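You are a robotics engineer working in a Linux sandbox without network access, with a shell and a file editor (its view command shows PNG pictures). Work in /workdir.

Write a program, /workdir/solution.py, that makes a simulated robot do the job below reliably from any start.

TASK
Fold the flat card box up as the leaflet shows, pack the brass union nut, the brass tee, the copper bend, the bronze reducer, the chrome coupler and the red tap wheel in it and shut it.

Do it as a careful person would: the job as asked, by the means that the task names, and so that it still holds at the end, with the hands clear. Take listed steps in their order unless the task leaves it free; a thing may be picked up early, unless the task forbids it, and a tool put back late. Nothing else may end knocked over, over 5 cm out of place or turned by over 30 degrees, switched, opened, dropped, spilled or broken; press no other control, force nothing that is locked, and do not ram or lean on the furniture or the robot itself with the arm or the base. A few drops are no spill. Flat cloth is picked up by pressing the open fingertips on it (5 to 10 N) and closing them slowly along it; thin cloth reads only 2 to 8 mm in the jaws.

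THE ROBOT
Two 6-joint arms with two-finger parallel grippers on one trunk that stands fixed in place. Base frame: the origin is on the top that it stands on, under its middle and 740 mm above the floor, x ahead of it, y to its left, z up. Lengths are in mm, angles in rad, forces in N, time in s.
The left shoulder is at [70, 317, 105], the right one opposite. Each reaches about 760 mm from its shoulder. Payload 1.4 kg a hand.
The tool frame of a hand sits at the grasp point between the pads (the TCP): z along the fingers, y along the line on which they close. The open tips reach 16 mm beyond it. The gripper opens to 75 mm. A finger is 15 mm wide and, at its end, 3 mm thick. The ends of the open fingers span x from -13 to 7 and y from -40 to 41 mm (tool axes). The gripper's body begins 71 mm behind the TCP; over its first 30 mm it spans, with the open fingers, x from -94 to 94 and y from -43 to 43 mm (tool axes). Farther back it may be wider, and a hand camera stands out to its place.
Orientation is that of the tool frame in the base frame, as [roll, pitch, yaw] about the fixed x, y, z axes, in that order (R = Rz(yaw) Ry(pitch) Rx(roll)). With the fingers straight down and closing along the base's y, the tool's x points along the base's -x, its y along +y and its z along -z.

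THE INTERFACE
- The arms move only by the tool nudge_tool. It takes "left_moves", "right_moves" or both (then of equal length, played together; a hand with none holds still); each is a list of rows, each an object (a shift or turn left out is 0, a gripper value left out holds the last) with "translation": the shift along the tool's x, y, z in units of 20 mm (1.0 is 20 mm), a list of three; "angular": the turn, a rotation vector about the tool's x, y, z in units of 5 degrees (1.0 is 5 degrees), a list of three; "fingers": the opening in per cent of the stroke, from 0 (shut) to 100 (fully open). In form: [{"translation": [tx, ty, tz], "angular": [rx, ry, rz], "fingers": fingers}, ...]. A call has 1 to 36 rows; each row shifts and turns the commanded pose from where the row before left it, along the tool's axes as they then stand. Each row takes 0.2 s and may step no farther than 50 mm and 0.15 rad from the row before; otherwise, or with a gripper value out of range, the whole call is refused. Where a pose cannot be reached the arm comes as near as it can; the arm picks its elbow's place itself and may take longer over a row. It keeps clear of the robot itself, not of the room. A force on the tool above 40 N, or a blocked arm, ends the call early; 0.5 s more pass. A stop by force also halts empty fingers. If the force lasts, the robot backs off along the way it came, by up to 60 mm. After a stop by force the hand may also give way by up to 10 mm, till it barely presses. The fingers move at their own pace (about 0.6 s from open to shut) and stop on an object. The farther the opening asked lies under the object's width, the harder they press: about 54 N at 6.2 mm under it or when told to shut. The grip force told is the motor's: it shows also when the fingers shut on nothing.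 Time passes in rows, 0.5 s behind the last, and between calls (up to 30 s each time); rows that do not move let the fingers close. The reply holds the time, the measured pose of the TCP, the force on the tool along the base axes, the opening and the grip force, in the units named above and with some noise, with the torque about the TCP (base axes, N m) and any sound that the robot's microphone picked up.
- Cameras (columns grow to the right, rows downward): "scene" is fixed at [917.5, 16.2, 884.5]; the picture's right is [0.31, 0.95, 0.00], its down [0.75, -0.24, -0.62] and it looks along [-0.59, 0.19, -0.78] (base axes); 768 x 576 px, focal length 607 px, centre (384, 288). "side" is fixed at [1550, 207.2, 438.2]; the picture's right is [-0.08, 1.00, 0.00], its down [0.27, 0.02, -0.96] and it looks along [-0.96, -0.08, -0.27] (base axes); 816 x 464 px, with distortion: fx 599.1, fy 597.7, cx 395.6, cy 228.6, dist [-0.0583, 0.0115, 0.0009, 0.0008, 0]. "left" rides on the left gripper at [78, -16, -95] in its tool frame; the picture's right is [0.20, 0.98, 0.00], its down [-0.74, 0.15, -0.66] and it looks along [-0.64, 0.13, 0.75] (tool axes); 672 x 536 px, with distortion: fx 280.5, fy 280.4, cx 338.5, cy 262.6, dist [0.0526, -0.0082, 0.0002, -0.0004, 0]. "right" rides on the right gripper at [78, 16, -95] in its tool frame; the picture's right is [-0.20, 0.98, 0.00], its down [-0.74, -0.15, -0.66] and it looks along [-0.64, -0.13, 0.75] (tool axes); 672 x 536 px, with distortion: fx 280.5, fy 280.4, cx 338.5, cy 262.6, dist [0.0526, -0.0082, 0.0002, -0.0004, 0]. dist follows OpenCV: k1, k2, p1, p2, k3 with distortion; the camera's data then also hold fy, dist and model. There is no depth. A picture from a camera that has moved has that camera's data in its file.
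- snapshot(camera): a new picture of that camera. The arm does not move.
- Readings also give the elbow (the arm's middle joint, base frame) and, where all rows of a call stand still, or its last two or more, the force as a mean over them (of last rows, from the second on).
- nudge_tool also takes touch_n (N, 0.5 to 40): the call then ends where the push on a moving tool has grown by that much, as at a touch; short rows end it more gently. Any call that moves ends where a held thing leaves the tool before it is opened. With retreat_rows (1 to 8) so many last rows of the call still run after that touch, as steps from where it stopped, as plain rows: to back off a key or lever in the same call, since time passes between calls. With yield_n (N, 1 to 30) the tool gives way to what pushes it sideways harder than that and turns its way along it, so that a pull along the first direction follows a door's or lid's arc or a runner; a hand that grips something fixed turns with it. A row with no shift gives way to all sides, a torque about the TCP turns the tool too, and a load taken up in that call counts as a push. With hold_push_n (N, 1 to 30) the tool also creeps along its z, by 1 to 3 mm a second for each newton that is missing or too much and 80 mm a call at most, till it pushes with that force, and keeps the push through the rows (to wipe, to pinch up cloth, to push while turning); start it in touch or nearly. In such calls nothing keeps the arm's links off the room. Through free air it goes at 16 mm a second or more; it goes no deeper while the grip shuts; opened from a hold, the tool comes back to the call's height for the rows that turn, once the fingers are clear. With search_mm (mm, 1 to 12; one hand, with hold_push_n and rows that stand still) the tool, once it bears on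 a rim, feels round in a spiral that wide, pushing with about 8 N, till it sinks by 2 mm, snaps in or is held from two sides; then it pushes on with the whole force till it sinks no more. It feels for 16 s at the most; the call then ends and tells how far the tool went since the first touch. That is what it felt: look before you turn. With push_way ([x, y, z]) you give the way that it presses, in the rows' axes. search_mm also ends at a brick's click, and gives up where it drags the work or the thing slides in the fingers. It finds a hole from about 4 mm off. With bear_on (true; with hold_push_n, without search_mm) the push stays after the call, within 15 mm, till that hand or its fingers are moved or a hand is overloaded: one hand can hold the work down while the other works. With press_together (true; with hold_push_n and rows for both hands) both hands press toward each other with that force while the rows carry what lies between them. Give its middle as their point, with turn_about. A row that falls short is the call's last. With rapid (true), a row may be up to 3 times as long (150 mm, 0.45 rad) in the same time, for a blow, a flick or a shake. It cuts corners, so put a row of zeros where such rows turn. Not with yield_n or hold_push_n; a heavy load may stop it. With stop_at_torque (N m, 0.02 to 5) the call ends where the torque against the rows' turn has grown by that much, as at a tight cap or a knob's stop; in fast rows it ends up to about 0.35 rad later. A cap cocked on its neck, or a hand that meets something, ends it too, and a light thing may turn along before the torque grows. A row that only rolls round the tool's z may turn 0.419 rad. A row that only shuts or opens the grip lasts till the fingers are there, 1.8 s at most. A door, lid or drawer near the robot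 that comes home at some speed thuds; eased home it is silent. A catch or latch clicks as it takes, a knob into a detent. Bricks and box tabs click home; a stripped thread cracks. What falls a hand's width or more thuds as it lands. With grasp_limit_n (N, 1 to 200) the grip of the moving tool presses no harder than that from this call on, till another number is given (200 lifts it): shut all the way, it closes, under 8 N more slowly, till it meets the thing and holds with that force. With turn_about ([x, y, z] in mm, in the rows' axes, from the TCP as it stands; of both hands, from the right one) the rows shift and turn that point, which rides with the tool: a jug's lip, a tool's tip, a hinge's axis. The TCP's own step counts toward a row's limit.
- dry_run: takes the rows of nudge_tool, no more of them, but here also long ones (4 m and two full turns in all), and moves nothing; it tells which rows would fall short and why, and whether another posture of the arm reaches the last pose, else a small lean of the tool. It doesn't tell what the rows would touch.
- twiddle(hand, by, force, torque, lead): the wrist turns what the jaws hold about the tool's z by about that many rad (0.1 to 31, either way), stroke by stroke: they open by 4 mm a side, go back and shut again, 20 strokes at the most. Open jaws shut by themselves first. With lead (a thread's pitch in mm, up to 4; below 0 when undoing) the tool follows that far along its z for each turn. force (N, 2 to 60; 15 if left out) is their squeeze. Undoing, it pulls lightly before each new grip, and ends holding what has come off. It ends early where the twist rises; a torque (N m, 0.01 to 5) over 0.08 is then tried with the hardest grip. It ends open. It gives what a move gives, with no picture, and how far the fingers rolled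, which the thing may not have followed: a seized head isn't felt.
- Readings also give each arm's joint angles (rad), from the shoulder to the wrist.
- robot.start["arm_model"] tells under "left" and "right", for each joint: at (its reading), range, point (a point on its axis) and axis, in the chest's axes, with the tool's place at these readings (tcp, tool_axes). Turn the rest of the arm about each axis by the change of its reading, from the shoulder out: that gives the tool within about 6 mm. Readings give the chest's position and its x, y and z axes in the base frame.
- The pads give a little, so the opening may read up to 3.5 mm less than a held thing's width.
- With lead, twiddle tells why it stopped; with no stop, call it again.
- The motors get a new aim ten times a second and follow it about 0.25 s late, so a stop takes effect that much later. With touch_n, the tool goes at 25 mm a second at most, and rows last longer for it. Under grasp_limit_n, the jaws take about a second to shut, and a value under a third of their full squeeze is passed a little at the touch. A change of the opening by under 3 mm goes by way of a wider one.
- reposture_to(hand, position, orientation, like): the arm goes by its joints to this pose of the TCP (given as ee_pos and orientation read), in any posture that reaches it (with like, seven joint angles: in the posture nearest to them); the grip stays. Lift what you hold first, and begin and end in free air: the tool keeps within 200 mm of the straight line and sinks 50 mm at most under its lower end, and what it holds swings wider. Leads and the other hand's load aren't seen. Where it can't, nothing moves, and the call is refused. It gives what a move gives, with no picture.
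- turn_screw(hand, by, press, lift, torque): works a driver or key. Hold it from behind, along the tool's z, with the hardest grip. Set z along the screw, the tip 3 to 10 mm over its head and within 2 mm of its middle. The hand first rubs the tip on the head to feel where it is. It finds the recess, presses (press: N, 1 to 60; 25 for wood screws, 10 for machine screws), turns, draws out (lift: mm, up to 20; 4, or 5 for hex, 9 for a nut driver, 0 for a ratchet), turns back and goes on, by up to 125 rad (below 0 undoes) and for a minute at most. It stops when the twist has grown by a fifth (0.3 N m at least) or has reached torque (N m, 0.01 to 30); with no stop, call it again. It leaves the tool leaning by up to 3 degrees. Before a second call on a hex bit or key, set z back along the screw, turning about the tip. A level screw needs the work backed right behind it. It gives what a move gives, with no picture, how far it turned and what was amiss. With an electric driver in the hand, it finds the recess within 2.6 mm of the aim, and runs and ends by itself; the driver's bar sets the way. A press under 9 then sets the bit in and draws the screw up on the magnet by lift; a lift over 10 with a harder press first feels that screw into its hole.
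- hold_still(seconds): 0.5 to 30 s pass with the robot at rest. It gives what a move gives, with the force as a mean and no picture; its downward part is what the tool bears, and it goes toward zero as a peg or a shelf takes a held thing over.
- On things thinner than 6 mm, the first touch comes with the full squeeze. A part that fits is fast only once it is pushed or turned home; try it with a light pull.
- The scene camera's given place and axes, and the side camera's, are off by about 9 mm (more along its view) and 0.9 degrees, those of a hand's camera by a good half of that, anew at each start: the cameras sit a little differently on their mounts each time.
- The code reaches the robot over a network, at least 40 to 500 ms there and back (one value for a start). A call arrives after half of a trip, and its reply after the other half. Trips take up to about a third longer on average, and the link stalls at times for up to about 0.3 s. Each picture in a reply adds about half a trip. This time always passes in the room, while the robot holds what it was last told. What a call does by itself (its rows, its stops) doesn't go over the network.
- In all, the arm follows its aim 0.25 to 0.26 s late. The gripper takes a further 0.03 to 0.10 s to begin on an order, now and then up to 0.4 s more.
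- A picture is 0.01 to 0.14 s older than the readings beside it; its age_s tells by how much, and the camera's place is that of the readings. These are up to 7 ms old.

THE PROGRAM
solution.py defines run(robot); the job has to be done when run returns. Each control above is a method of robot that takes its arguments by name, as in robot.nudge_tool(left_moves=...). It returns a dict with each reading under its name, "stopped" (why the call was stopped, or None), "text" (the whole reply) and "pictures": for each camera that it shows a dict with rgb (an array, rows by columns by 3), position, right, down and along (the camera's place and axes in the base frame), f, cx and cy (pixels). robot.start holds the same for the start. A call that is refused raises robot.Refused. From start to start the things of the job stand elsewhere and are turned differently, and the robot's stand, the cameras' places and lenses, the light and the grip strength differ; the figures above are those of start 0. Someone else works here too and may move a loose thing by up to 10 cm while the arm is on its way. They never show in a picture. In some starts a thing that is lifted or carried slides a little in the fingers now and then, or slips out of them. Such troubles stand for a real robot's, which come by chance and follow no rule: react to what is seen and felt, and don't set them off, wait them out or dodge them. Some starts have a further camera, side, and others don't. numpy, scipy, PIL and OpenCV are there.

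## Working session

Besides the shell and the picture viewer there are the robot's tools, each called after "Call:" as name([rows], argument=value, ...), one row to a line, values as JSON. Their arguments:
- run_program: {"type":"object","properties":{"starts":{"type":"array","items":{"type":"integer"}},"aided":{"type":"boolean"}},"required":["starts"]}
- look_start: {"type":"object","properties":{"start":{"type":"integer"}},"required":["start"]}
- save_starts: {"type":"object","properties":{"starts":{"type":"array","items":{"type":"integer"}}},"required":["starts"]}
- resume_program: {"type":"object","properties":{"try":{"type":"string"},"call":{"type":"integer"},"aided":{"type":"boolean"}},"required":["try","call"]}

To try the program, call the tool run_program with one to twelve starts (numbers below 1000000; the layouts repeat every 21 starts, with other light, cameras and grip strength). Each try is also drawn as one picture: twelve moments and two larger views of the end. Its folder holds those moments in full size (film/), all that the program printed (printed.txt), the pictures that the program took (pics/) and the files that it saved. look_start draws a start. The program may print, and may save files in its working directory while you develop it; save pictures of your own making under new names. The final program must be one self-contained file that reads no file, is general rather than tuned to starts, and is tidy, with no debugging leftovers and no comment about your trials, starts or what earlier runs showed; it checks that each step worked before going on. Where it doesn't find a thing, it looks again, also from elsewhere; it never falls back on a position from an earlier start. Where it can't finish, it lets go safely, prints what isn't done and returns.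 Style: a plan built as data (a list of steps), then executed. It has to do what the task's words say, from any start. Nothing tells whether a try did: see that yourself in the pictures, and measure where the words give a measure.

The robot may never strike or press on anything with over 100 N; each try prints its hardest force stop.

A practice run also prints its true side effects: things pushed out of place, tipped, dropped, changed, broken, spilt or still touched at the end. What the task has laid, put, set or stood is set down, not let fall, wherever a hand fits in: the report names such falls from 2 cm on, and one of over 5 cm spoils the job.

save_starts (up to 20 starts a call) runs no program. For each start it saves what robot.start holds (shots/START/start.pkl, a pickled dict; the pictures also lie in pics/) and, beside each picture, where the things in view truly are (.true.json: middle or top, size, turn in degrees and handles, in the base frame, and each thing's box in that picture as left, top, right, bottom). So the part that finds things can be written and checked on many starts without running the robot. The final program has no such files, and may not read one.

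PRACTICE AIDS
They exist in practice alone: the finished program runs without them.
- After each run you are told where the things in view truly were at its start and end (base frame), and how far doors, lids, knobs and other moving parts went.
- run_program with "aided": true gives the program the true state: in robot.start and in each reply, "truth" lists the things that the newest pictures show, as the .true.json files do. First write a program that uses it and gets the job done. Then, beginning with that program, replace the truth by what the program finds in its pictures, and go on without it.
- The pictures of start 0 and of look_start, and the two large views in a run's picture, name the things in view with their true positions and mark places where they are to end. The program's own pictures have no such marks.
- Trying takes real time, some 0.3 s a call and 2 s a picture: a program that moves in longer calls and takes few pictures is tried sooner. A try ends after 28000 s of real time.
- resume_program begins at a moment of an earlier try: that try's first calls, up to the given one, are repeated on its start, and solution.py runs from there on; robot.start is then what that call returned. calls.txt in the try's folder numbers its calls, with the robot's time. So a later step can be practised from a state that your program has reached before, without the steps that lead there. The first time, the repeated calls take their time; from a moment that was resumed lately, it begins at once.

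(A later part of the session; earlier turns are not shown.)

```bash
cd /workdir; cat ex.py
```

```text
from mot2 import *
def drag(g,u=-55,v=35):
    RL=hand(-90)
    g.joint(left=mk([300,230,190],hand(-20,15))) if 0 else None
    for i in range(4):
        G=inv(g.B)@TAB@mk([u,v,0]); d=G[:2,3]; yaw=np.degrees(np.arctan2(G[1,0],G[0,0]))
        if np.linalg.norm(d)<4 and abs(yaw)<2: break
        (g.joint if i==0 else g.go)(left=mk([0,70,30],RL))
        g.go(left=[mk([0,70,6],RL),(mk([0,70,3],RL),[0,0,-4])],step=15)
        E=G@mk([0,70,3],RL); m=E[:3,3]-[0,70,3]; n=np.linalg.norm(m); E[:3,3]+=m/n*min(n*.2+5,n)
        g.go(left=(E,[0,0,-4]+m/n*1.5),step=14); g.dj('left')
        g.go(left=[E,mk([0,0,27])@E],step=14)
        g.rebox()
def side(g,s):
    "s=-1 left wall by the right hand; s=+1 right wall by the left hand"
    h,o=('right','left') if s<0 else ('left','right'); way=0 if s<0 else 180; w=38; pitch=5 if s<0 else 22
    def dn(a): c,sn=np.cos(D(a)),np.sin(D(a)); return np.array([-s*c,0,-sn]),np.array([-s*sn,0,c])
    def P(a):
        af=np.clip(a,45,85); d,n=dn(a); df,nf=dn(af); y=np.interp(a,[20,90],[-58,-45]); hinge=np.array([s*96.5,y,1.5])
        tip=hinge-45*d-1.5*n+22*df if a<=45 else hinge-np.interp(a,[45,90,135],[23,27,32])*d-np.interp(a,[90,135],[1.5,3])*n
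        Fn=np.interp(a,[0,5,10,20,45,80,95,135],[0,2,3.5,4,4,5,6.5,7.5]); Fr=np.interp(a,[0,5,10,20,30,45,90,135],[0,3,5,4,2.5,0,0,-3])
        return mk(tip+w/2*nf,lean(-90,way,90-af)@rot('y',-pitch)),Fn*n+Fr*d
    RO=lean(-90,-140,33) if s<0 else lean(-80,0,33); at=[-s*15,10]
    g.go(**{o:[mk(at+[70],RO),mk(at+[6],RO),(mk(at+[3],RO),[0,0,-24])]},grip={o:0}); g.dj(o)
    g.joint(**{h:mk([s*50,-5,60])@P(0)[0]},grip={h:w})
    g.go(**{h:[mk([s*30,0,0])@P(0)[0],P(0)[0]]},step=15); g.dj(h)
    g.go(**{h:[P(a) for a in (3,5,8,10,15,20,25,30,35,40,45)]},step=6); g.dj(h); g.snap(h)
    g.go(**{h:[P(a) for a in range(55,96,10)]},step=8); g.dj(h); g.snap(h)
    g.go(**{h:[P(a) for a in range(105,136,10)]},step=8); g.wait(3); g.dj(h); g.snap(h)
    g.go(**{h:[P(a)[0] for a in (115,95,80)]+[P(80)[0]@mk([0,0,-45])]},step=12); g.snap(h)
def ear(g,s,e):
    "e=-1 front, +1 back"
    h='right' if s<0 else 'left'; way=0 if s<0 else 180
    def P(b,z=None,r=34):
        d=np.array([-s*np.sin(D(b)),e*np.cos(D(b)),0]); n=np.array([-s*np.cos(D(b)),-e*np.sin(D(b)),0])
        R=lean(90*e,way,np.interp(b,[30,90],[18,8])); off=7; zz=16; F=np.interp(b,[-20,0,20,90,150,170],[0,2,1.5,1,1.5,2.5])
        if s>0 and e>0:
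            R=lean(np.interp(b,[60,135],[175,225]),np.interp(b,[20,110],[180,270]),np.interp(b,[20,100],[35,15])); off=np.interp(b,[20,70],[13,7]); r=36
        if s>0 and e<0:
            R=lean(-90,180,np.interp(b,[40,110],[30,0]))@rot('y',-20); r=np.interp(b,[40,110],[44,38]); off=np.interp(b,[40,90,130],[7,13,9]); zz=np.interp(b,[40,90],[16,22]); F+=np.interp(b,[-20,0],[0,.5])
        return mk(np.array([s*np.interp(b,[0,90,150],[96,99,102]),e*65.8,z or zz])+r*d-off*n,R),n*F
    g.joint(**{h:P(-40,75)[0]},grip={h:0}); g.go(**{h:P(-40)[0]},step=25)
    g.go(**{h:[P(b) for b in range(-20,71,10)]},step=8); g.dj(h); g.snap(h)
    g.go(**{h:[P(b) for b in range(80,131 if e<0 else 171,10)]},step=8); g.wait(2); g.dj(h); g.snap(h)
    g.go(**{h:[P(105)[0],P(95,70)[0]] if e<0 else [P(135)[0],P(110)[0],P(100,70)[0]]},step=15); g.snap(h)
def nudge(g,s):
    h='right' if s<0 else 'left'; R=(inv(g.B)@g.arm[h].aim())[:3,:3]
    g.go(**{h:[mk([s*135,0,70],R),mk([s*135,0,25],R),mk([s*105,0,25],R),mk([s*135,0,70],R)]},step=20); g.snap(h)
def release(g,h,up=70):
    T=inv(g.B)@g.arm[h].aim(); g.go(**{h:[T,mk([0,0,up])@T]})
def sides(g):
    side(g,-1); g.mark('ls')
    release(g,'left'); g.go(left=mk([120,40,90],lean(-90,-140,30))); g.rebox()
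    side(g,1); g.mark('rs')

def ears(g):
    RO=lean(-80,0,30); g.go(right=[mk([-15,10,10],RO),mk([-45,0,10],RO),(mk([-45,0,3],RO),[0,0,-18])])
    g.rebox('left'); ear(g,1,1); ear(g,1,-1); nudge(g,1); g.mark('re')
    g.go(left=mk([90,40,90],lean(-90,-140,30)))
    release(g,'right'); g.go(right=mk([-130,30,80],lean(0,0,15))); g.rebox()
    RO=lean(-90,-140,30); g.go(left=[mk([10,10,70],RO),mk([10,10,6],RO),(mk([10,10,3],RO),[0,0,-20])])
    ear(g,-1,1); ear(g,-1,-1); nudge(g,-1); g.mark('le')

def frame(z,x):
    z=np.array(z,float)/np.linalg.norm(z); x=np.array(x,float); x-=z*(x@z); x/=np.linalg.norm(x); return np.c_[x,np.cross(z,x),z]
def front(g,X=-10):
    RO=lean(-150,-90,38); T=inv(g.B)@g.arm['left'].aim()
    g.go(left=[T,mk([0,0,12])@T,mk([5,22,15],RO),(mk([5,22,3],RO),[0,0,-24])]); g.dj('left')
    def dn(a): c,sn=np.cos(D(a)),np.sin(D(a)); return np.array([0,-c,sn]),np.array([0,sn,c])
    def P(a):
        af=np.interp(a,[40,90],[40,80]); d,n=dn(a); df,nf=dn(af); hinge=np.array([X,-69.2,1.5])
        R=frame(-df+[np.interp(a,[40,90],[.55,.15]),0,0],nf)
        tip=hinge+93*d-1.5*n-22*df-4*nf if a<=40 else hinge+71*d-1.5*n-4*nf
        return mk(tip,R),n*np.interp(a,[0,5,15,25,90],[0,2,3.5,2.5,3.5])-d*np.interp(a,[0,5,15,30,40],[0,2,3,1,0])
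    g.joint(right=mk([-170,-120,110],lean(-60,30,20)),grip=dict(right=0))
    g.joint(right=mk([0,-45,40])@P(0)[0])
    g.go(right=[mk([0,-40,0])@P(0)[0],P(0)[0]],step=18); g.dj('right'); g.snap('right')
    g.go(right=[P(a) for a in (3,5,8,10,15,20,25,30,35,40)],step=8); g.dj('right'); g.snap('right')
    g.go(right=[P(a) for a in range(50,96,10)],step=10); g.wait(1); g.dj('right'); g.snap('right')
    g.go(right=[P(70)[0],mk([0,-45,10])@P(45)[0]],step=20); g.snap('right')
    g.mark('fu')
def over(g,X=-10,w=42):
    def dn(a): c,sn=np.cos(D(a)),np.sin(D(a)); return np.array([0,-c,sn]),np.array([0,sn,c])
    def P(c,fw,Fn=0,Fy=0,w=w,r=31):
        d,n=dn(c); R=lean(0,90,np.interp(c,[185,235],[12,0]))
        H2=np.array([X,-69.2,1.5])+45.1*dn(min(c,fw))[0]+6.7*dn(min(c,180))[0]
        tip=H2+r*d-1.5*n-R[:,1]*np.interp(c,[150,200],[3.5,0])
        return mk(tip-R[:,1]*w/2,R),n*Fn+[0,Fy,0]
    def show(p): print('aim',p[0][:3,3]); g.dj('right'); g.snap('right')
    g.go(right=mk([0,-40,0])@P(45,90,w=58)[0],grip=dict(right=58))
    for W in ([(45,90),(60,90,1),(90,95,3),(110,98,6),(130,100,7),(150,101,6),(160,100,6.5)],[(162,90,7,-3),(164,78,7,-3)],[(170,68,7,-2.5),(185,68,8,0)],[(165,65),(130,55)]):
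        W=[P(*p,w=58,r=33) for p in W]; g.go(right=W,step=7); show(W[-1])
    g.mark('p1')
    W=[P(130,55)]; g.go(right=W,grip=dict(right=w))
    W=[P(140,72,1.5),P(160,82,3),P(178,86,5,0)]; g.go(right=W,step=6); show(W[-1])
    W=[P(190,87,10,-1),P(205,89,10,0)]; g.go(right=W,step=5); show(W[-1])
    W=[P(220,89,8,2,38)]; g.go(right=W,step=5,grip=dict(right=38)); show(W[-1])
    g.mark('ov')
    for c,ww in ((235,28),(250,18)):
        p=P(c,90,6,4,ww); g.go(right=p,grip=dict(right=ww),step=4); show(p)
    g.go(right=mk([X,-66,14],hand(0)),grip=dict(right=0)); g.wait(1); g.tell(); g.snap('right'); g.snap('left')
    g.mark('cl')
    g.grip(right=30); g.snap('right')

def dnf(a): c,sn=np.cos(D(a)),np.sin(D(a)); return np.array([0,-c,sn]),np.array([0,sn,c])
def fork(g,X=-33,w=6):
    def P(fw,c,w=w,F=0,back=0,mid=False):
        d,n=dnf(fw); df,nf=dnf(c); R=lean(0,90,90-c)@rot('y',-np.interp(c,[45,100],[25,0]))
        tip=np.array([X,-69.2,1.5])+43*d+(0 if mid else 1.5)*n+back*df
        return mk(tip-(0 if mid else w/2)*nf,R),-F*n
    def show(p): print('aim',p[0][:3,3]); g.dj('right'); g.snap('right')
    RO=lean(-100,-90,30); g.go(left=[mk([9,32,3],lean(-150,-90,38)),mk([9,32,15],RO),mk([0,95,15],RO),(mk([0,95,3],RO),[0,0,-20])])
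    g.go(right=mk([0,0,-12])@P(48,48,back=80,mid=True)[0],grip=dict(right=50))
    p=P(48,48,back=70,mid=True); g.go(right=p); show(p)
    p=P(48,48,mid=True); g.go(right=p,step=15); g.grip(right=w); show(p)
    for W in ([(45,65,w,4),(35,85,w,6)],[(28,110,w,6),(26,130,w,6)]):
        W=[P(*p) for p in W]; g.go(right=W,step=6,turn=.06); g.wait(1.5); show(W[-1])
    W=[P(35,115,w,2),P(45,105)]; g.go(right=W,step=10); show(W[-1])
    g.go(right=P(45,105,back=60,mid=True),grip=dict(right=42),step=15); g.snap('right')
    g.mark('fk')
def lock(g,X=-10,w=44):
    def P(c,fw,Fn=0,Fy=0,w=w,r=35):
        d,n=dnf(c); R=lean(0,90,np.interp(c,[185,225],[15,0]))
        H2=np.array([X,-69.2,1.5])+45.1*dnf(fw)[0]+6.7*dnf(min(c,180))[0]
        tip=H2+r*d-1.5*n-R[:,1]*np.interp(c,[150,200],[3.5,0])
        return mk(tip-R[:,1]*w/2,R),n*Fn+[0,Fy,0]
    def show(p): print('aim',p[0][:3,3]); g.dj('right'); g.snap('right')
    g.go(right=[mk([0,-25,50])@P(95,42)[0],mk([0,-25,0])@P(95,42)[0]],grip=dict(right=w))
    for W in ([(95,42),(115,58,1.4),(138,70,2.2),(156,75,3,-.7),(170,76,4.5,-1.2),(180,78,6,-1.5)],[(190,82,10,0),(205,85,12,1.5)]):
        W=[P(*p) for p in W]; g.go(right=W,step=6); show(W[-1])
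    g.go(right=(mk([X,-54,12],hand(0)),[0,0,-8]),grip=dict(right=34),step=6)
    g.mark('ov')
    for i in range(3):
        g.go(right=(mk([X,-64,12],hand(0)),[0,0,-2]),grip=dict(right=9),step=4); g.wait(.5); g.tell(); g.snap('right')
        g.go(right=(mk([X,-59,6],hand(0)),[0,0,-8]),grip=dict(right=24),step=3); g.wait(.5); g.tell(); g.snap('right')
        if g.atb('right')[2]<12: break
    g.go(right=(mk([X,-65,6],hand(0)),[0,0,-3]),grip=dict(right=8),step=1.5); g.wait(.5); g.tell(); g.snap('right')
    g.grip(right=22); g.go(right=mk([X,-63,60],hand(0)),step=15); g.grip(right=0); g.snap('right')
    g.go(right=[mk([X,-65,50],hand(0)),(mk([X,-65,48],hand(0)),[0,0,-20])],step=5); g.wait(.5); g.dj('right')
    g.go(right=mk([X,-65,62],hand(0))); g.snap('right')
    g.mark('pr')

from boxm import poses
def grasp(tip,way,flip):
    z=np.array([np.cos(D(way)),np.sin(D(way)),0]); return mk([*tip,1.5],frame(z,flip*np.array([z[1],-z[0],0])))
def about(p,R): return mk(np.array(p)-R@p,R)
HOLD=mk([-20,-65.8,12],hand(0))
def shift(g,u,v,yaw):
    B=TAB@mk([u,v,0],rot('z',yaw)); g.go(right=(inv(g.B)@B@HOLD,[0,0,-1]),step=12,turn=.08); g.B=B; g.go(right=(HOLD,[0,0,-5])); g.dj('right'); g.rebox('right')
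def take(g,u=-45,v=82,yaw=0):
    release(g,'left',30); g.joint(left=mk([150,170,120],lean(-60,-110,35)),grip=dict(left=70))
    g.go(right=mk([0,0,55])@HOLD,grip=dict(right=36)); g.go(right=HOLD,step=15); g.grip(right=4); g.dj('right')
    shift(g,u,v,yaw)
def lift(g,tilt=15):
    G=grasp((110,202),-110,1); R=(poses({'bw':55})['rw']@G)[:3,:3]; up=(poses({'bw':55})['rw'])[:3,2]; w=70
    T=about([0,-70.7,0],rot('x',tilt))
    g.go(right=T@HOLD,step=10,turn=.06); g.dj('right')
    def P(T,a,back=0,F=0):
        edge=(T@[112,229,0,1])[:3]; d=R[:,2] if a<55 else -T[:3,1]
        return mk(edge+d*27-R[:,2]*back-up*back*.0+up*w/2,R),T[:3,2]*F
    p=P(T,15)[0]; 
    g.joint(left=mk([0,30,20])@p@mk([0,0,-30]),grip=dict(left=w)); g.snap('left')
    g.go(left=mk([0,8,-6])@p,step=15); g.snap('left')
    g.go(right=[about([0,-70.7,0],rot('x',tilt/2))@HOLD,(HOLD,[0,0,-6])],left=[P(about([0,-70.7,0],rot('x',tilt/2))@poses({'bw':14})['rw'],20,F=2),P(poses({'bw':28})['rw'],28,F=2.3)],step=8,turn=.06); g.dj('left'); g.snap('left')
    g.go(left=[P(poses({'bw':a})['rw'],a,F=2.3) for a in (40,55,70,82,94)],step=15); g.wait(1.5); g.dj('left'); g.dj('right'); g.snap('left'); g.snap('scene')
    g.go(left=[P(poses({'bw':a})['rw'],a,F=F) for a,F in ((80,1),(65,0))],step=15)
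    g.go(left=poses({'bw':50})['rw']@G,step=15); g.snap('left'); g.mark('up')
def wing(g,s,bw=36,low=32,top=146):
    k='rw' if s>0 else 'lw'; G=grasp((s*108,205),-90-s*40,s); lead=10 if s>0 else 18
    P=lambda a,b=None:poses({'bw':np.interp(a,[lead,90],[bw,low]) if b is None else b,k:a})[k]@G
    if s<0:
        shift(g,-10,62,-32)
        g.joint(left=P(lead)@mk([0,0,-45]),grip=dict(left=66)); g.snap('left')
    g.go(left=P(lead),step=15,grip=dict(left=30) if s>0 else {}); g.snap('left'); g.grip(left=0); g.dj('left'); g.snap('left')
    g.go(left=[P(a) for a in np.linspace(lead,90,6)],turn=.12)
    g.go(left=[P(a) for a in (105,120,135,top)],turn=.12); g.wait(2.5); g.dj('left'); g.snap('left')
    g.go(left=[P(a) for a in (140,120,105)]+[P(82,low+3)],turn=.14); g.grip(left=24)
    g.go(left=P(82,low+3)@mk([0,0,-50])); g.snap('left'); g.mark(k)
def flap(g,bw=34,low=12,top=110):
    G=grasp((45,257),-90+22,1); P=lambda a,b=None:poses({'bw':np.interp(a,[15,110],[bw,low]) if b is None else b,'lf':a})['lf']@G
    g.joint(left=P(15)@mk([0,0,-55]),grip=dict(left=60)); g.snap('left')
    g.go(left=P(15),step=15); g.grip(left=0); g.dj('left'); g.snap('left')
    g.go(left=[P(a) for a in np.linspace(15,top,8)[1:]],turn=.1); g.wait(2); g.dj('left'); g.snap('left')
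    g.go(left=[P(a) for a in (90,75,60)],turn=.14); g.grip(left=30)
    g.go(left=P(60)@mk([0,0,-55])); g.snap('left'); g.mark('lf')

ITEMS=[('red tap wheel',[(a,38,0,0) for a in range(0,180,15)],(0,36)),
('bronze reducer',[(a,29,0,0) for a in (30,90,150)],(-52,36)),
('brass union nut',[(a,31,0,0) for a in (30,90,150)],(52,36)),
('brass tee',[(90,31,0,0),(0,44,0,0)],(0,-17)),
('chrome coupler',[(90,23,0,0),(0,38,0,0)],(-52,-17)),
('copper bend',[(0,36,0,-2),(90,36,-2,0)],(52,-17))]
def pickpose(arm,c,yaw,opts):
    az=np.degrees(np.arctan2(c[1]-300,c[0]-60)); best=None
    for a,w,x,y in opts:
        head=az+(yaw+a-az)%180-90; head=az+((yaw+a+90)-az+90)%180-90
        if abs(head-az)>70: continue
        for pitch in range(15,41,5):
            R=hand(head,pitch); p=np.array([*c[:2],0])+rot('z',yaw)@[x,y,0]+[0,0,13]; G=mk(p,R)@mk([4,0,6]); G[2,3]=6.5
            ok=True
            for dz in (0,45):
                q,e=arm.ik(mk([0,0,dz])@G); ok&=e<1 and arm.tilt==0
            if ok:
                cost=pitch+abs(head-az)*.15+w*.5
                if best is None or cost<best[0]: best=(cost,G,w,pitch,head-az,(x,y))
                break
    return best
def park(g):
    g.grip(right=30); g.go(right=[mk([0,0,55])@HOLD,mk([-190,-170,110],hand(20,10))])
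def pack(g,T):
    Bi=inv(g.B); RP=hand(-90,15)
    for name,opts,slot in ITEMS:
        t=T[name]; _,G,w,pitch,dh,off=pickpose(g.arm['left'],t['centre'],t['yaw'],opts); G=Bi@G; print(name,w,pitch,round(dh))
        g.go(left=[mk([150,10,75],hand(-60,20)),mk([0,0,60])@G],grip=dict(left=w+14),step=40,turn=.12); g.snap('left',0)
        g.go(left=[mk([0,0,22])@G,G],step=12); g.grip(left=0); g.dj('left'); print('   w',g.r['left_gripper_width'])
        g.go(left=mk([0,0,42])@G,step=15); g.snap('left',0)
        S=mk([slot[0],slot[1]-3,5],RP)
        g.go(left=[mk([150,10,58],hand(-60,20)),mk([0,0,57])@S],step=35,turn=.12)
        g.go(left=[mk([0,0,15])@S,(S,[0,0,-1])],step=12); g.dj('left'); g.grip(left=w+7); g.go(left=mk([0,0,65])@S,step=20); g.snap('left',0)
    g.mark('pk')

def shut(g,X=0):
    RL=lean(0,-90,30); j=np.array([0,-np.cos(D(30)),np.sin(D(30))]); f=RL[:,2]
    RR=lean(0,90,45); k=np.array([0,.707,.707]); w=19
    def L(A,r=98,F=None,Fy=0):
        T=poses(dict(bw=min(A,90),lid=max(A-90,0)))['lid']; n=T[:3,2]
        C=(T@[X,113.9+r,0,1])[:3] if A>55 else (T@[X,243,0,1])[:3]+20*f-5*j
        if F is None: F=np.interp(A,[25,90,100],[.5,2,275/r])
        return mk(C-np.interp(A,[140,170],[3.5,-3.5])*j,RL),n*F+[0,Fy,0]
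    def R(th,ph,F=0,r=28):
        T=poses(dict(bw=90,lid=90-th,lf=ph))['lf']
        return mk((T@[X,241.9+r,0,1])[:3]-(w/2+3)*k,RR),T[:3,2]*F
    def show(t):
        print(t); g.dj('left'); g.dj('right'); g.snap('right')
    STOP=mk(np.array([X,-70.7,40])+w/2*k,RR)
    def W(A,back=0):
        R=lean(0,-90,np.interp(A,[0,25],[52,45])); E=(poses(dict(bw=A))['lid']@[X,243,0,1])[:3]+np.interp(A,[0,25],[0,20])*R[:,2]
        return mk(E+[0,3+back,0 if A else 4],R),np.array([0,-.5,.3])*(back==0)
    g.go(left=[mk([0,120,110],hand(-50,20)),mk([0,0,80])@W(0,35)[0],W(0,35)[0]],grip=dict(left=0))
    g.joint(right=mk([0,-30,20])@STOP,grip=dict(right=w)); g.go(right=STOP,step=10)
    g.go(left=[W(0),W(8),W(16),W(25),W(35)]+[L(A) for A in (45,55,70,80,90)],step=12); show(90)
    g.go(left=[L(A) for A in (100,110,120,130,135,142)],right=(STOP,[0,1.5,0]),step=12); show(142); g.mark('sw')
    g.go(right=[mk([0,-42,20])@STOP,mk([0,-35,12])@R(38,58)[0],mk([0,0,12])@R(38,58)[0]],step=20); show('over')
    g.go(right=[R(38,58),R(35,75,2.5),R(31,92,4.5)],left=[L(142),L(145,Fy=-1),L(149,Fy=-2)],step=6); show('92')
    g.go(right=[R(26,102,5.5),R(21,106,6),R(18,106,6)],left=[L(154,Fy=-2.5),L(159,Fy=-2.5),L(162,F=3.5,Fy=-2.5)],step=5); show('entry'); g.mark('en')
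    g.go(left=L(171,F=5,Fy=-2.5),step=3); show('in')
    g.go(right=[STOP,mk([0,-30,25])@STOP],left=L(172,F=5,Fy=-1),step=10); show('free')
    g.go(left=L(180,F=15,Fy=-2),step=3); show('down'); g.wait(4); show('press'); g.mark('sh')
    release(g,'left',90); show('let go'); g.wait(5); show('later'); g.snap('left')

def tipback(g,a): g.go(right=(about([0,70.4,0],rot('x',-a))@HOLD,[0,0,-3]),step=12,turn=.08)
def sweep(g,k,d=48,gap=19,ln=20):
    way,head,hinge={'rw':(0,-90,(91.8,185)),'lw':(180,-90,(-91.8,185)),'lf':(90,0,(0,241.9))}[k]
    o=np.array([np.cos(D(way)),np.sin(D(way)),0]); j=o*np.cos(D(ln))+[0,0,np.sin(D(ln))]; R=lean(head,way,ln)
    P=lambda w,z=4.2:mk(np.array([*hinge,z])-d*o+j*w/2,R)
    g.joint(left=P(75,105),grip=dict(left=75)); g.snap('left')
    g.go(left=[P(75,15),P(75),(P(75),[0,0,-15])],step=15); g.dj('left')
    g.go(left=(P(gap),[0,0,-17]),grip=dict(left=(75,gap)),step=3.5); g.wait(1.5); g.dj('left'); g.tell(); g.snap('left')
    g.go(left=(P(65),[0,0,-10]),grip=dict(left=(gap,65)),step=5); g.go(left=[P(65),P(65,90)]); g.snap('left')
```

```bash
cd /workdir; cat src/c_sight.py
```

```text
# ---------------------------------------------------------------- seeing the box

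class View:
    """A picture, the pose of its camera, and balls that cover the robot at that moment."""

    def __init__(self, picture, camera, balls):
        self.pose, self.balls = camera, balls
        self.rgb = np.asarray(picture["rgb"], np.float32)
        self.focal = np.array([picture["f"], picture.get("fy", picture["f"])])
        self.centre = np.array([picture["cx"], picture["cy"]])
        self.lens = picture.get("dist", np.zeros(5))
        self.cardness = np.log(np.maximum(self.rgb @ np.float32([0.5, 0.5, -0.5]), 0) + 20)
        self.warmth = cv2.GaussianBlur(np.log((self.rgb[..., 0] + 8) / (self.rgb[..., 2] + 8)), (0, 0), 1)
        self.slopes = {}

    def pixels(self, points, camera=None):
        camera = self.pose if camera is None else camera
        c = (points - camera[:3, 3]) @ camera[:3, :3]
        depth = np.maximum(c[..., 2], 1e-3)
        x, y = c[..., 0] / depth, c[..., 1] / depth
        k1, k2, p1, p2, k3 = self.lens
        r = np.minimum(x * x + y * y, 3)
        bent = [x * k + 2 * p1 * x * y + p2 * (r + 2 * x * x), y * k + 2 * p2 * x * y + p1 * (r + 2 * y * y)]
        return np.stack(bent, -1) * self.focal + self.centre

    def shows(self, points):
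        pixels = self.pixels(points)
        framed = ((pixels > 3) & (pixels < np.array(self.rgb.shape[1::-1]) - 4)).all(-1)
        rays, centres = points - self.pose[:3, 3], self.balls[:, :3] - self.pose[:3, 3]
        length = norm(rays, axis=-1, keepdims=True)
        onward = (rays / length) @ centres.T
        nearest = np.clip(onward, 0, length)
        miss = (centres ** 2).sum(1) - 2 * nearest * onward + nearest ** 2
        return framed & (miss > self.balls[:, 3] ** 2).all(-1)

    def slope(self, blur):
        """The gradient of cardness, scaled so that a step reads alike at every blur."""
        if blur not in self.slopes:
            smooth = cv2.GaussianBlur(self.cardness, (0, 0), blur)
            self.slopes[blur] = np.dstack(np.gradient(smooth)[::-1]) * np.float32(2.5 * math.hypot(blur, 1))
        return self.slopes[blur]

    def edge_response(self, points, along, level, tolerance):
        """From -1 to 1: how well the picture shows an edge within so many mm of each point."""
        scale = self.focal[0] / np.median(norm(points[0] - self.pose[:3, 3], axis=-1))
        at = self.pixels(points)
        way = unit(self.pixels(points + along) - at)
        g = sample(self.slope(2 ** max(round(math.log2(tolerance * scale)), 0)), at)
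        inward = g[..., 0] * way[..., 1] - g[..., 1] * way[..., 0]
        return (np.where(level, inward, abs(inward)) - abs((g * way).sum(-1))) / (norm(g, axis=-1) + 0.2)


def sample(image, pixels):
    return cv2.remap(image, pixels.astype(np.float32), None, cv2.INTER_LINEAR)


def grid(*axes):
    return np.stack(np.meshgrid(*axes, indexing="ij"), -1).reshape(-1, len(axes))


def placed(points, moves):
    """The points once for each move (x, y, yaw)."""
    c, s = cos(moves[:, 2:]), sin(moves[:, 2:])
    x, y, z = points.T
    return np.stack([c * x - s * y + moves[:, :1], s * x + c * y + moves[:, 1:2], z + 0 * c], -1)


def find_box(views, frame, angles, reach, twist, panels=PANELS, finest=0.4):
    """The box frame near the given one that fits the views best, and how well it fits (0 to 1)."""
    step, quality = max(reach / 8, 2.0), 0
    while step >= finest:
        turns = max(math.ceil(twist / step * 3), 1)
        shifts = np.arange(-reach, reach + 0.01, step)
        moves = grid(shifts, shifts, np.linspace(-twist, twist, 2 * turns + 1))
        score, count = np.zeros(len(moves)), 0
        for view in views:
            points, along, level = visible_edges(view, frame, angles, panels)
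            if len(points) < 20:
                continue
            every = slice(None, None, max(int(step / 3), 1))
            points, along, level = points[every], along[every], level[every]
            count += len(points)
            for i in range(0, len(moves), 2000):
                part = moves[i:i + 2000]
                score[i:i + 2000] += view.edge_response(
                    apply(frame, placed(points, part)), placed(along, part * [0, 0, 1]) @ frame[:3, :3].T,
                    level, step * 0.6).sum(1)
        if not count:
            return frame, 0
        frame, quality = frame @ planar(*moves[score.argmax()]), score.max() / count
        reach, twist, step = step * 1.5, step / 2, step / 2
    return frame, quality


def search_box(view, centre, angles):
    """As find_box, for a box that may be turned any way and lie far from that point."""
    guesses = [find_box([view], planar(*centre[:2], yaw), angles, 150, 15, finest=8) for yaw in range(0, 360, 30)]
    guesses.sort(key=lambda guess: -guess[1])
    return max((find_box([view], frame, angles, 16, 4) for frame, _ in guesses[:3]), key=lambda guess: guess[1])


def find_angle(views, frame, angles, name, low, high):
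    """The angle of a crease that fits the views best, and how well it fits (0 to 1)."""
    trials, scores, counts = np.arange(low, high + 0.1, 2.0), [], []
    for angle in trials:
        response = []
        for view in views:
            points, along, level = visible_edges(view, frame, {**angles, name: angle}, carried_by(name))
            if len(points):
                near = apply(frame, points + 1.2 * np.vstack([np.eye(3), -np.eye(3)])[:, None])
                response += [*view.edge_response(near, along @ frame[:3, :3].T, level, 0.7).max(0)]
        scores.append(np.sum(response))
        counts.append(len(response))
    scores, counts = np.array(scores), np.array(counts)
    usual = np.median(scores / np.maximum(counts, 1))
    best = np.argmax((scores - usual * counts) / np.sqrt(counts + 10))
    return trials[best], scores[best] / (counts[best] + 5)


def rough_camera(view, frame):
    """Where the camera stood, seen from the flat blank, by ever narrower rounds of random trials."""
    eye = apply(inv(frame), view.pose[:3, 3])
    points, along, level = (part[::2] for part in visible_edges(view, frame, {}))
    random, mean, spread = np.random.default_rng(0), np.zeros(6), np.diag([15, 15, 6, 2.5, 2.5, 3.0]) ** 2
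    for tolerance in np.geomspace(9, 1.2, 12):
        moves = random.multivariate_normal(mean, spread, 1200)
        turns = Rotation.from_rotvec(moves[:, 3:], degrees=True).as_matrix().transpose(0, 2, 1)
        moved = (points - eye) @ turns + eye + moves[:, None, :3]
        score = view.edge_response(apply(frame, moved), along @ turns @ frame[:3, :3].T, level, tolerance).mean(1)
        best = moves[np.argsort(-score)[:50]]
        mean, spread = best.mean(0), np.cov(best.T) * 1.5
    return inv(frame @ shift(*mean[:3]) @ about(eye, rotation(np.radians(mean[3:])))) @ view.pose


def find_camera(view, frame):
    """As rough_camera, but to a fraction of a pixel; None if the blank does not show as it should."""
    if len(visible_edges(view, frame, {})[0]) < 80:
        return None
    camera = rough_camera(view, frame)
    points, along, _ = visible_edges(view, view.pose @ inv(camera), {})
    brightness = cv2.GaussianBlur(view.rgb[..., :2].mean(2) + 25, (0, 0), 0.7)
    for reach in (6, 4, 3, 3):
        at = view.pixels(points, camera)
        outward = unit(view.pixels(points + along, camera) - at)[:, ::-1] * [-1, 1]
        offsets = np.arange(-reach - 1, reach + 1.1, 0.5)
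        profile = sample(brightness, at[:, None] + outward[:, None] * offsets[:, None])
        fall = (profile[:, :-2] - profile[:, 2:]) / (profile.max(1, keepdims=True) + 1)
        k = fall[:, 1:-1].argmax(1) + 1
        a, b, c = (fall[np.arange(len(k)), k + i] for i in (-1, 0, 1))
        edge = at + outward * (offsets[k + 1] + np.clip((a - c) / (a - 2 * b + c - 1e-9) / 4, -0.5, 0.5))[:, None]

        def misses(x):
            return ((view.pixels(points, camera @ small_motion(x)) - edge) * outward).sum(1)[b > 0.05]

        x = least_squares(lambda x: np.r_[misses(x), x * 0.05], np.zeros(6), loss="cauchy", f_scale=reach / 6).x
        fitting = (abs(misses(x)) < 1).sum()
        camera = camera @ small_motion(x)
    return camera if fitting > max(60, 0.6 * len(points)) else None


FINGERTIPS = np.array([(6, -39.5, 0), (6, 39.5, 0)])


def find_fingertips(arm, views):
    """The pixels of the two open fingertips, which stay dark while the card passes behind them."""
    cardness = np.max([cv2.GaussianBlur(np.exp(view.cardness), (0, 0), 0.7) for view in views], 0)
    tips = []
    for x, y in views[0].pixels(FINGERTIPS, arm.mount).astype(int):
        window = cardness[y - 40:y + 50, x - 40:x + 40]
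        threshold = (np.median(window[:30]) + np.percentile(window[-15:], 10)) / 2
        _, labels, stats, _ = cv2.connectedComponentsWithStats((window < threshold).astype(np.uint8))
        finger = 1 + stats[1:, cv2.CC_STAT_AREA].argmax()
        top = stats[finger, cv2.CC_STAT_TOP]
        tips.append([x - 40 + np.nonzero(labels[top:top + 2] == finger)[1].mean(), y - 40.5 + top])
    return np.array(tips)


Sighting = namedtuple("Sighting", "hand joints view camera placement")


def fit_arms(arms, sightings, placements):
    """Both arms' errors and the blank's placements that fit the sightings best, and each sighting's miss."""
    views = {hand: [s.view for s in sightings if s.hand == hand] for hand in HANDS}
    tips = {hand: find_fingertips(arms[hand], views[hand]) for hand in HANDS}
    sightings = [s for s in sightings if s.camera is not None]

    def unpack(x):
        errors = dict(zip(HANDS, ERROR_MEAN + x[:46].reshape(2, -1) * ERROR_SPREAD))
        return errors, [T @ planar(*move) for T, move in zip(placements, x[46:].reshape(-1, 3))]

    def misses(errors, frames):
        for s in sightings:
            arm, e = arms[s.hand], errors[s.hand]
            miss = inv(arm.tip(s.joints, e)) @ frames[s.placement] @ s.camera @ inv(arm.true_mount(e))
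            yield np.r_[miss[:3, 3], np.degrees(rotation_vector(miss[:3, :3])) * 2.5]

    def residuals(x):
        errors, frames = unpack(x)
        off = [views[h][0].pixels(FINGERTIPS, arms[h].true_mount(errors[h])) - tips[h] for h in HANDS]
        return np.r_[np.ravel(list(misses(errors, frames))) / 0.7, np.ravel(off) / 1.5, x[:46], x[46:] / 100]

    errors, frames = unpack(least_squares(residuals, np.zeros(46 + 3 * len(placements)), method="lm", ftol=1e-3).x)
    return errors, frames, [norm(miss) for miss in misses(errors, frames)]


def find_table(views, centre, foot):
    """The table frame, from the line ahead where the warm wood ends; its origin lies abreast of foot."""
    way, distance = 0, 200
    for ways, distances, gap in ((np.arange(-100, 101, 2.0), np.arange(-200, 160, 4.0), 9),
                                 (np.arange(-3, 3.1, 0.2), np.arange(-12, 12.1, 0.5), 2.5)):
        lines = grid(way + ways, distance + distances)
        outward = np.c_[cos(lines[:, 0]), sin(lines[:, 0])]
        moves = np.c_[centre[:2] + lines[:, 1:] * outward, lines[:, 0]]
        spots = [placed(grid([side], np.linspace(-280, 280, 24), [0]), moves) for side in (-gap, gap)]
        score = np.zeros(len(lines))
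        for view in views:
            shown = view.shows(spots[0]) & view.shows(spots[1])
            step = np.subtract(*(sample(view.warmth, view.pixels(p)) for p in spots))
            above = outward @ (view.pose[:2, 3] - centre[:2]) < lines[:, 1]
            score += (np.clip(step, -0.15, 0.15) * shown).sum(1) * above
        way, distance = lines[score.argmax()]
    if score.max() < 1:
        raise Failed("the table's edge is not to be seen")
    table = planar(*(centre + distance * compass(way))[:2], way + 90)
    return table @ shift(x=apply(inv(table), foot)[0])
```

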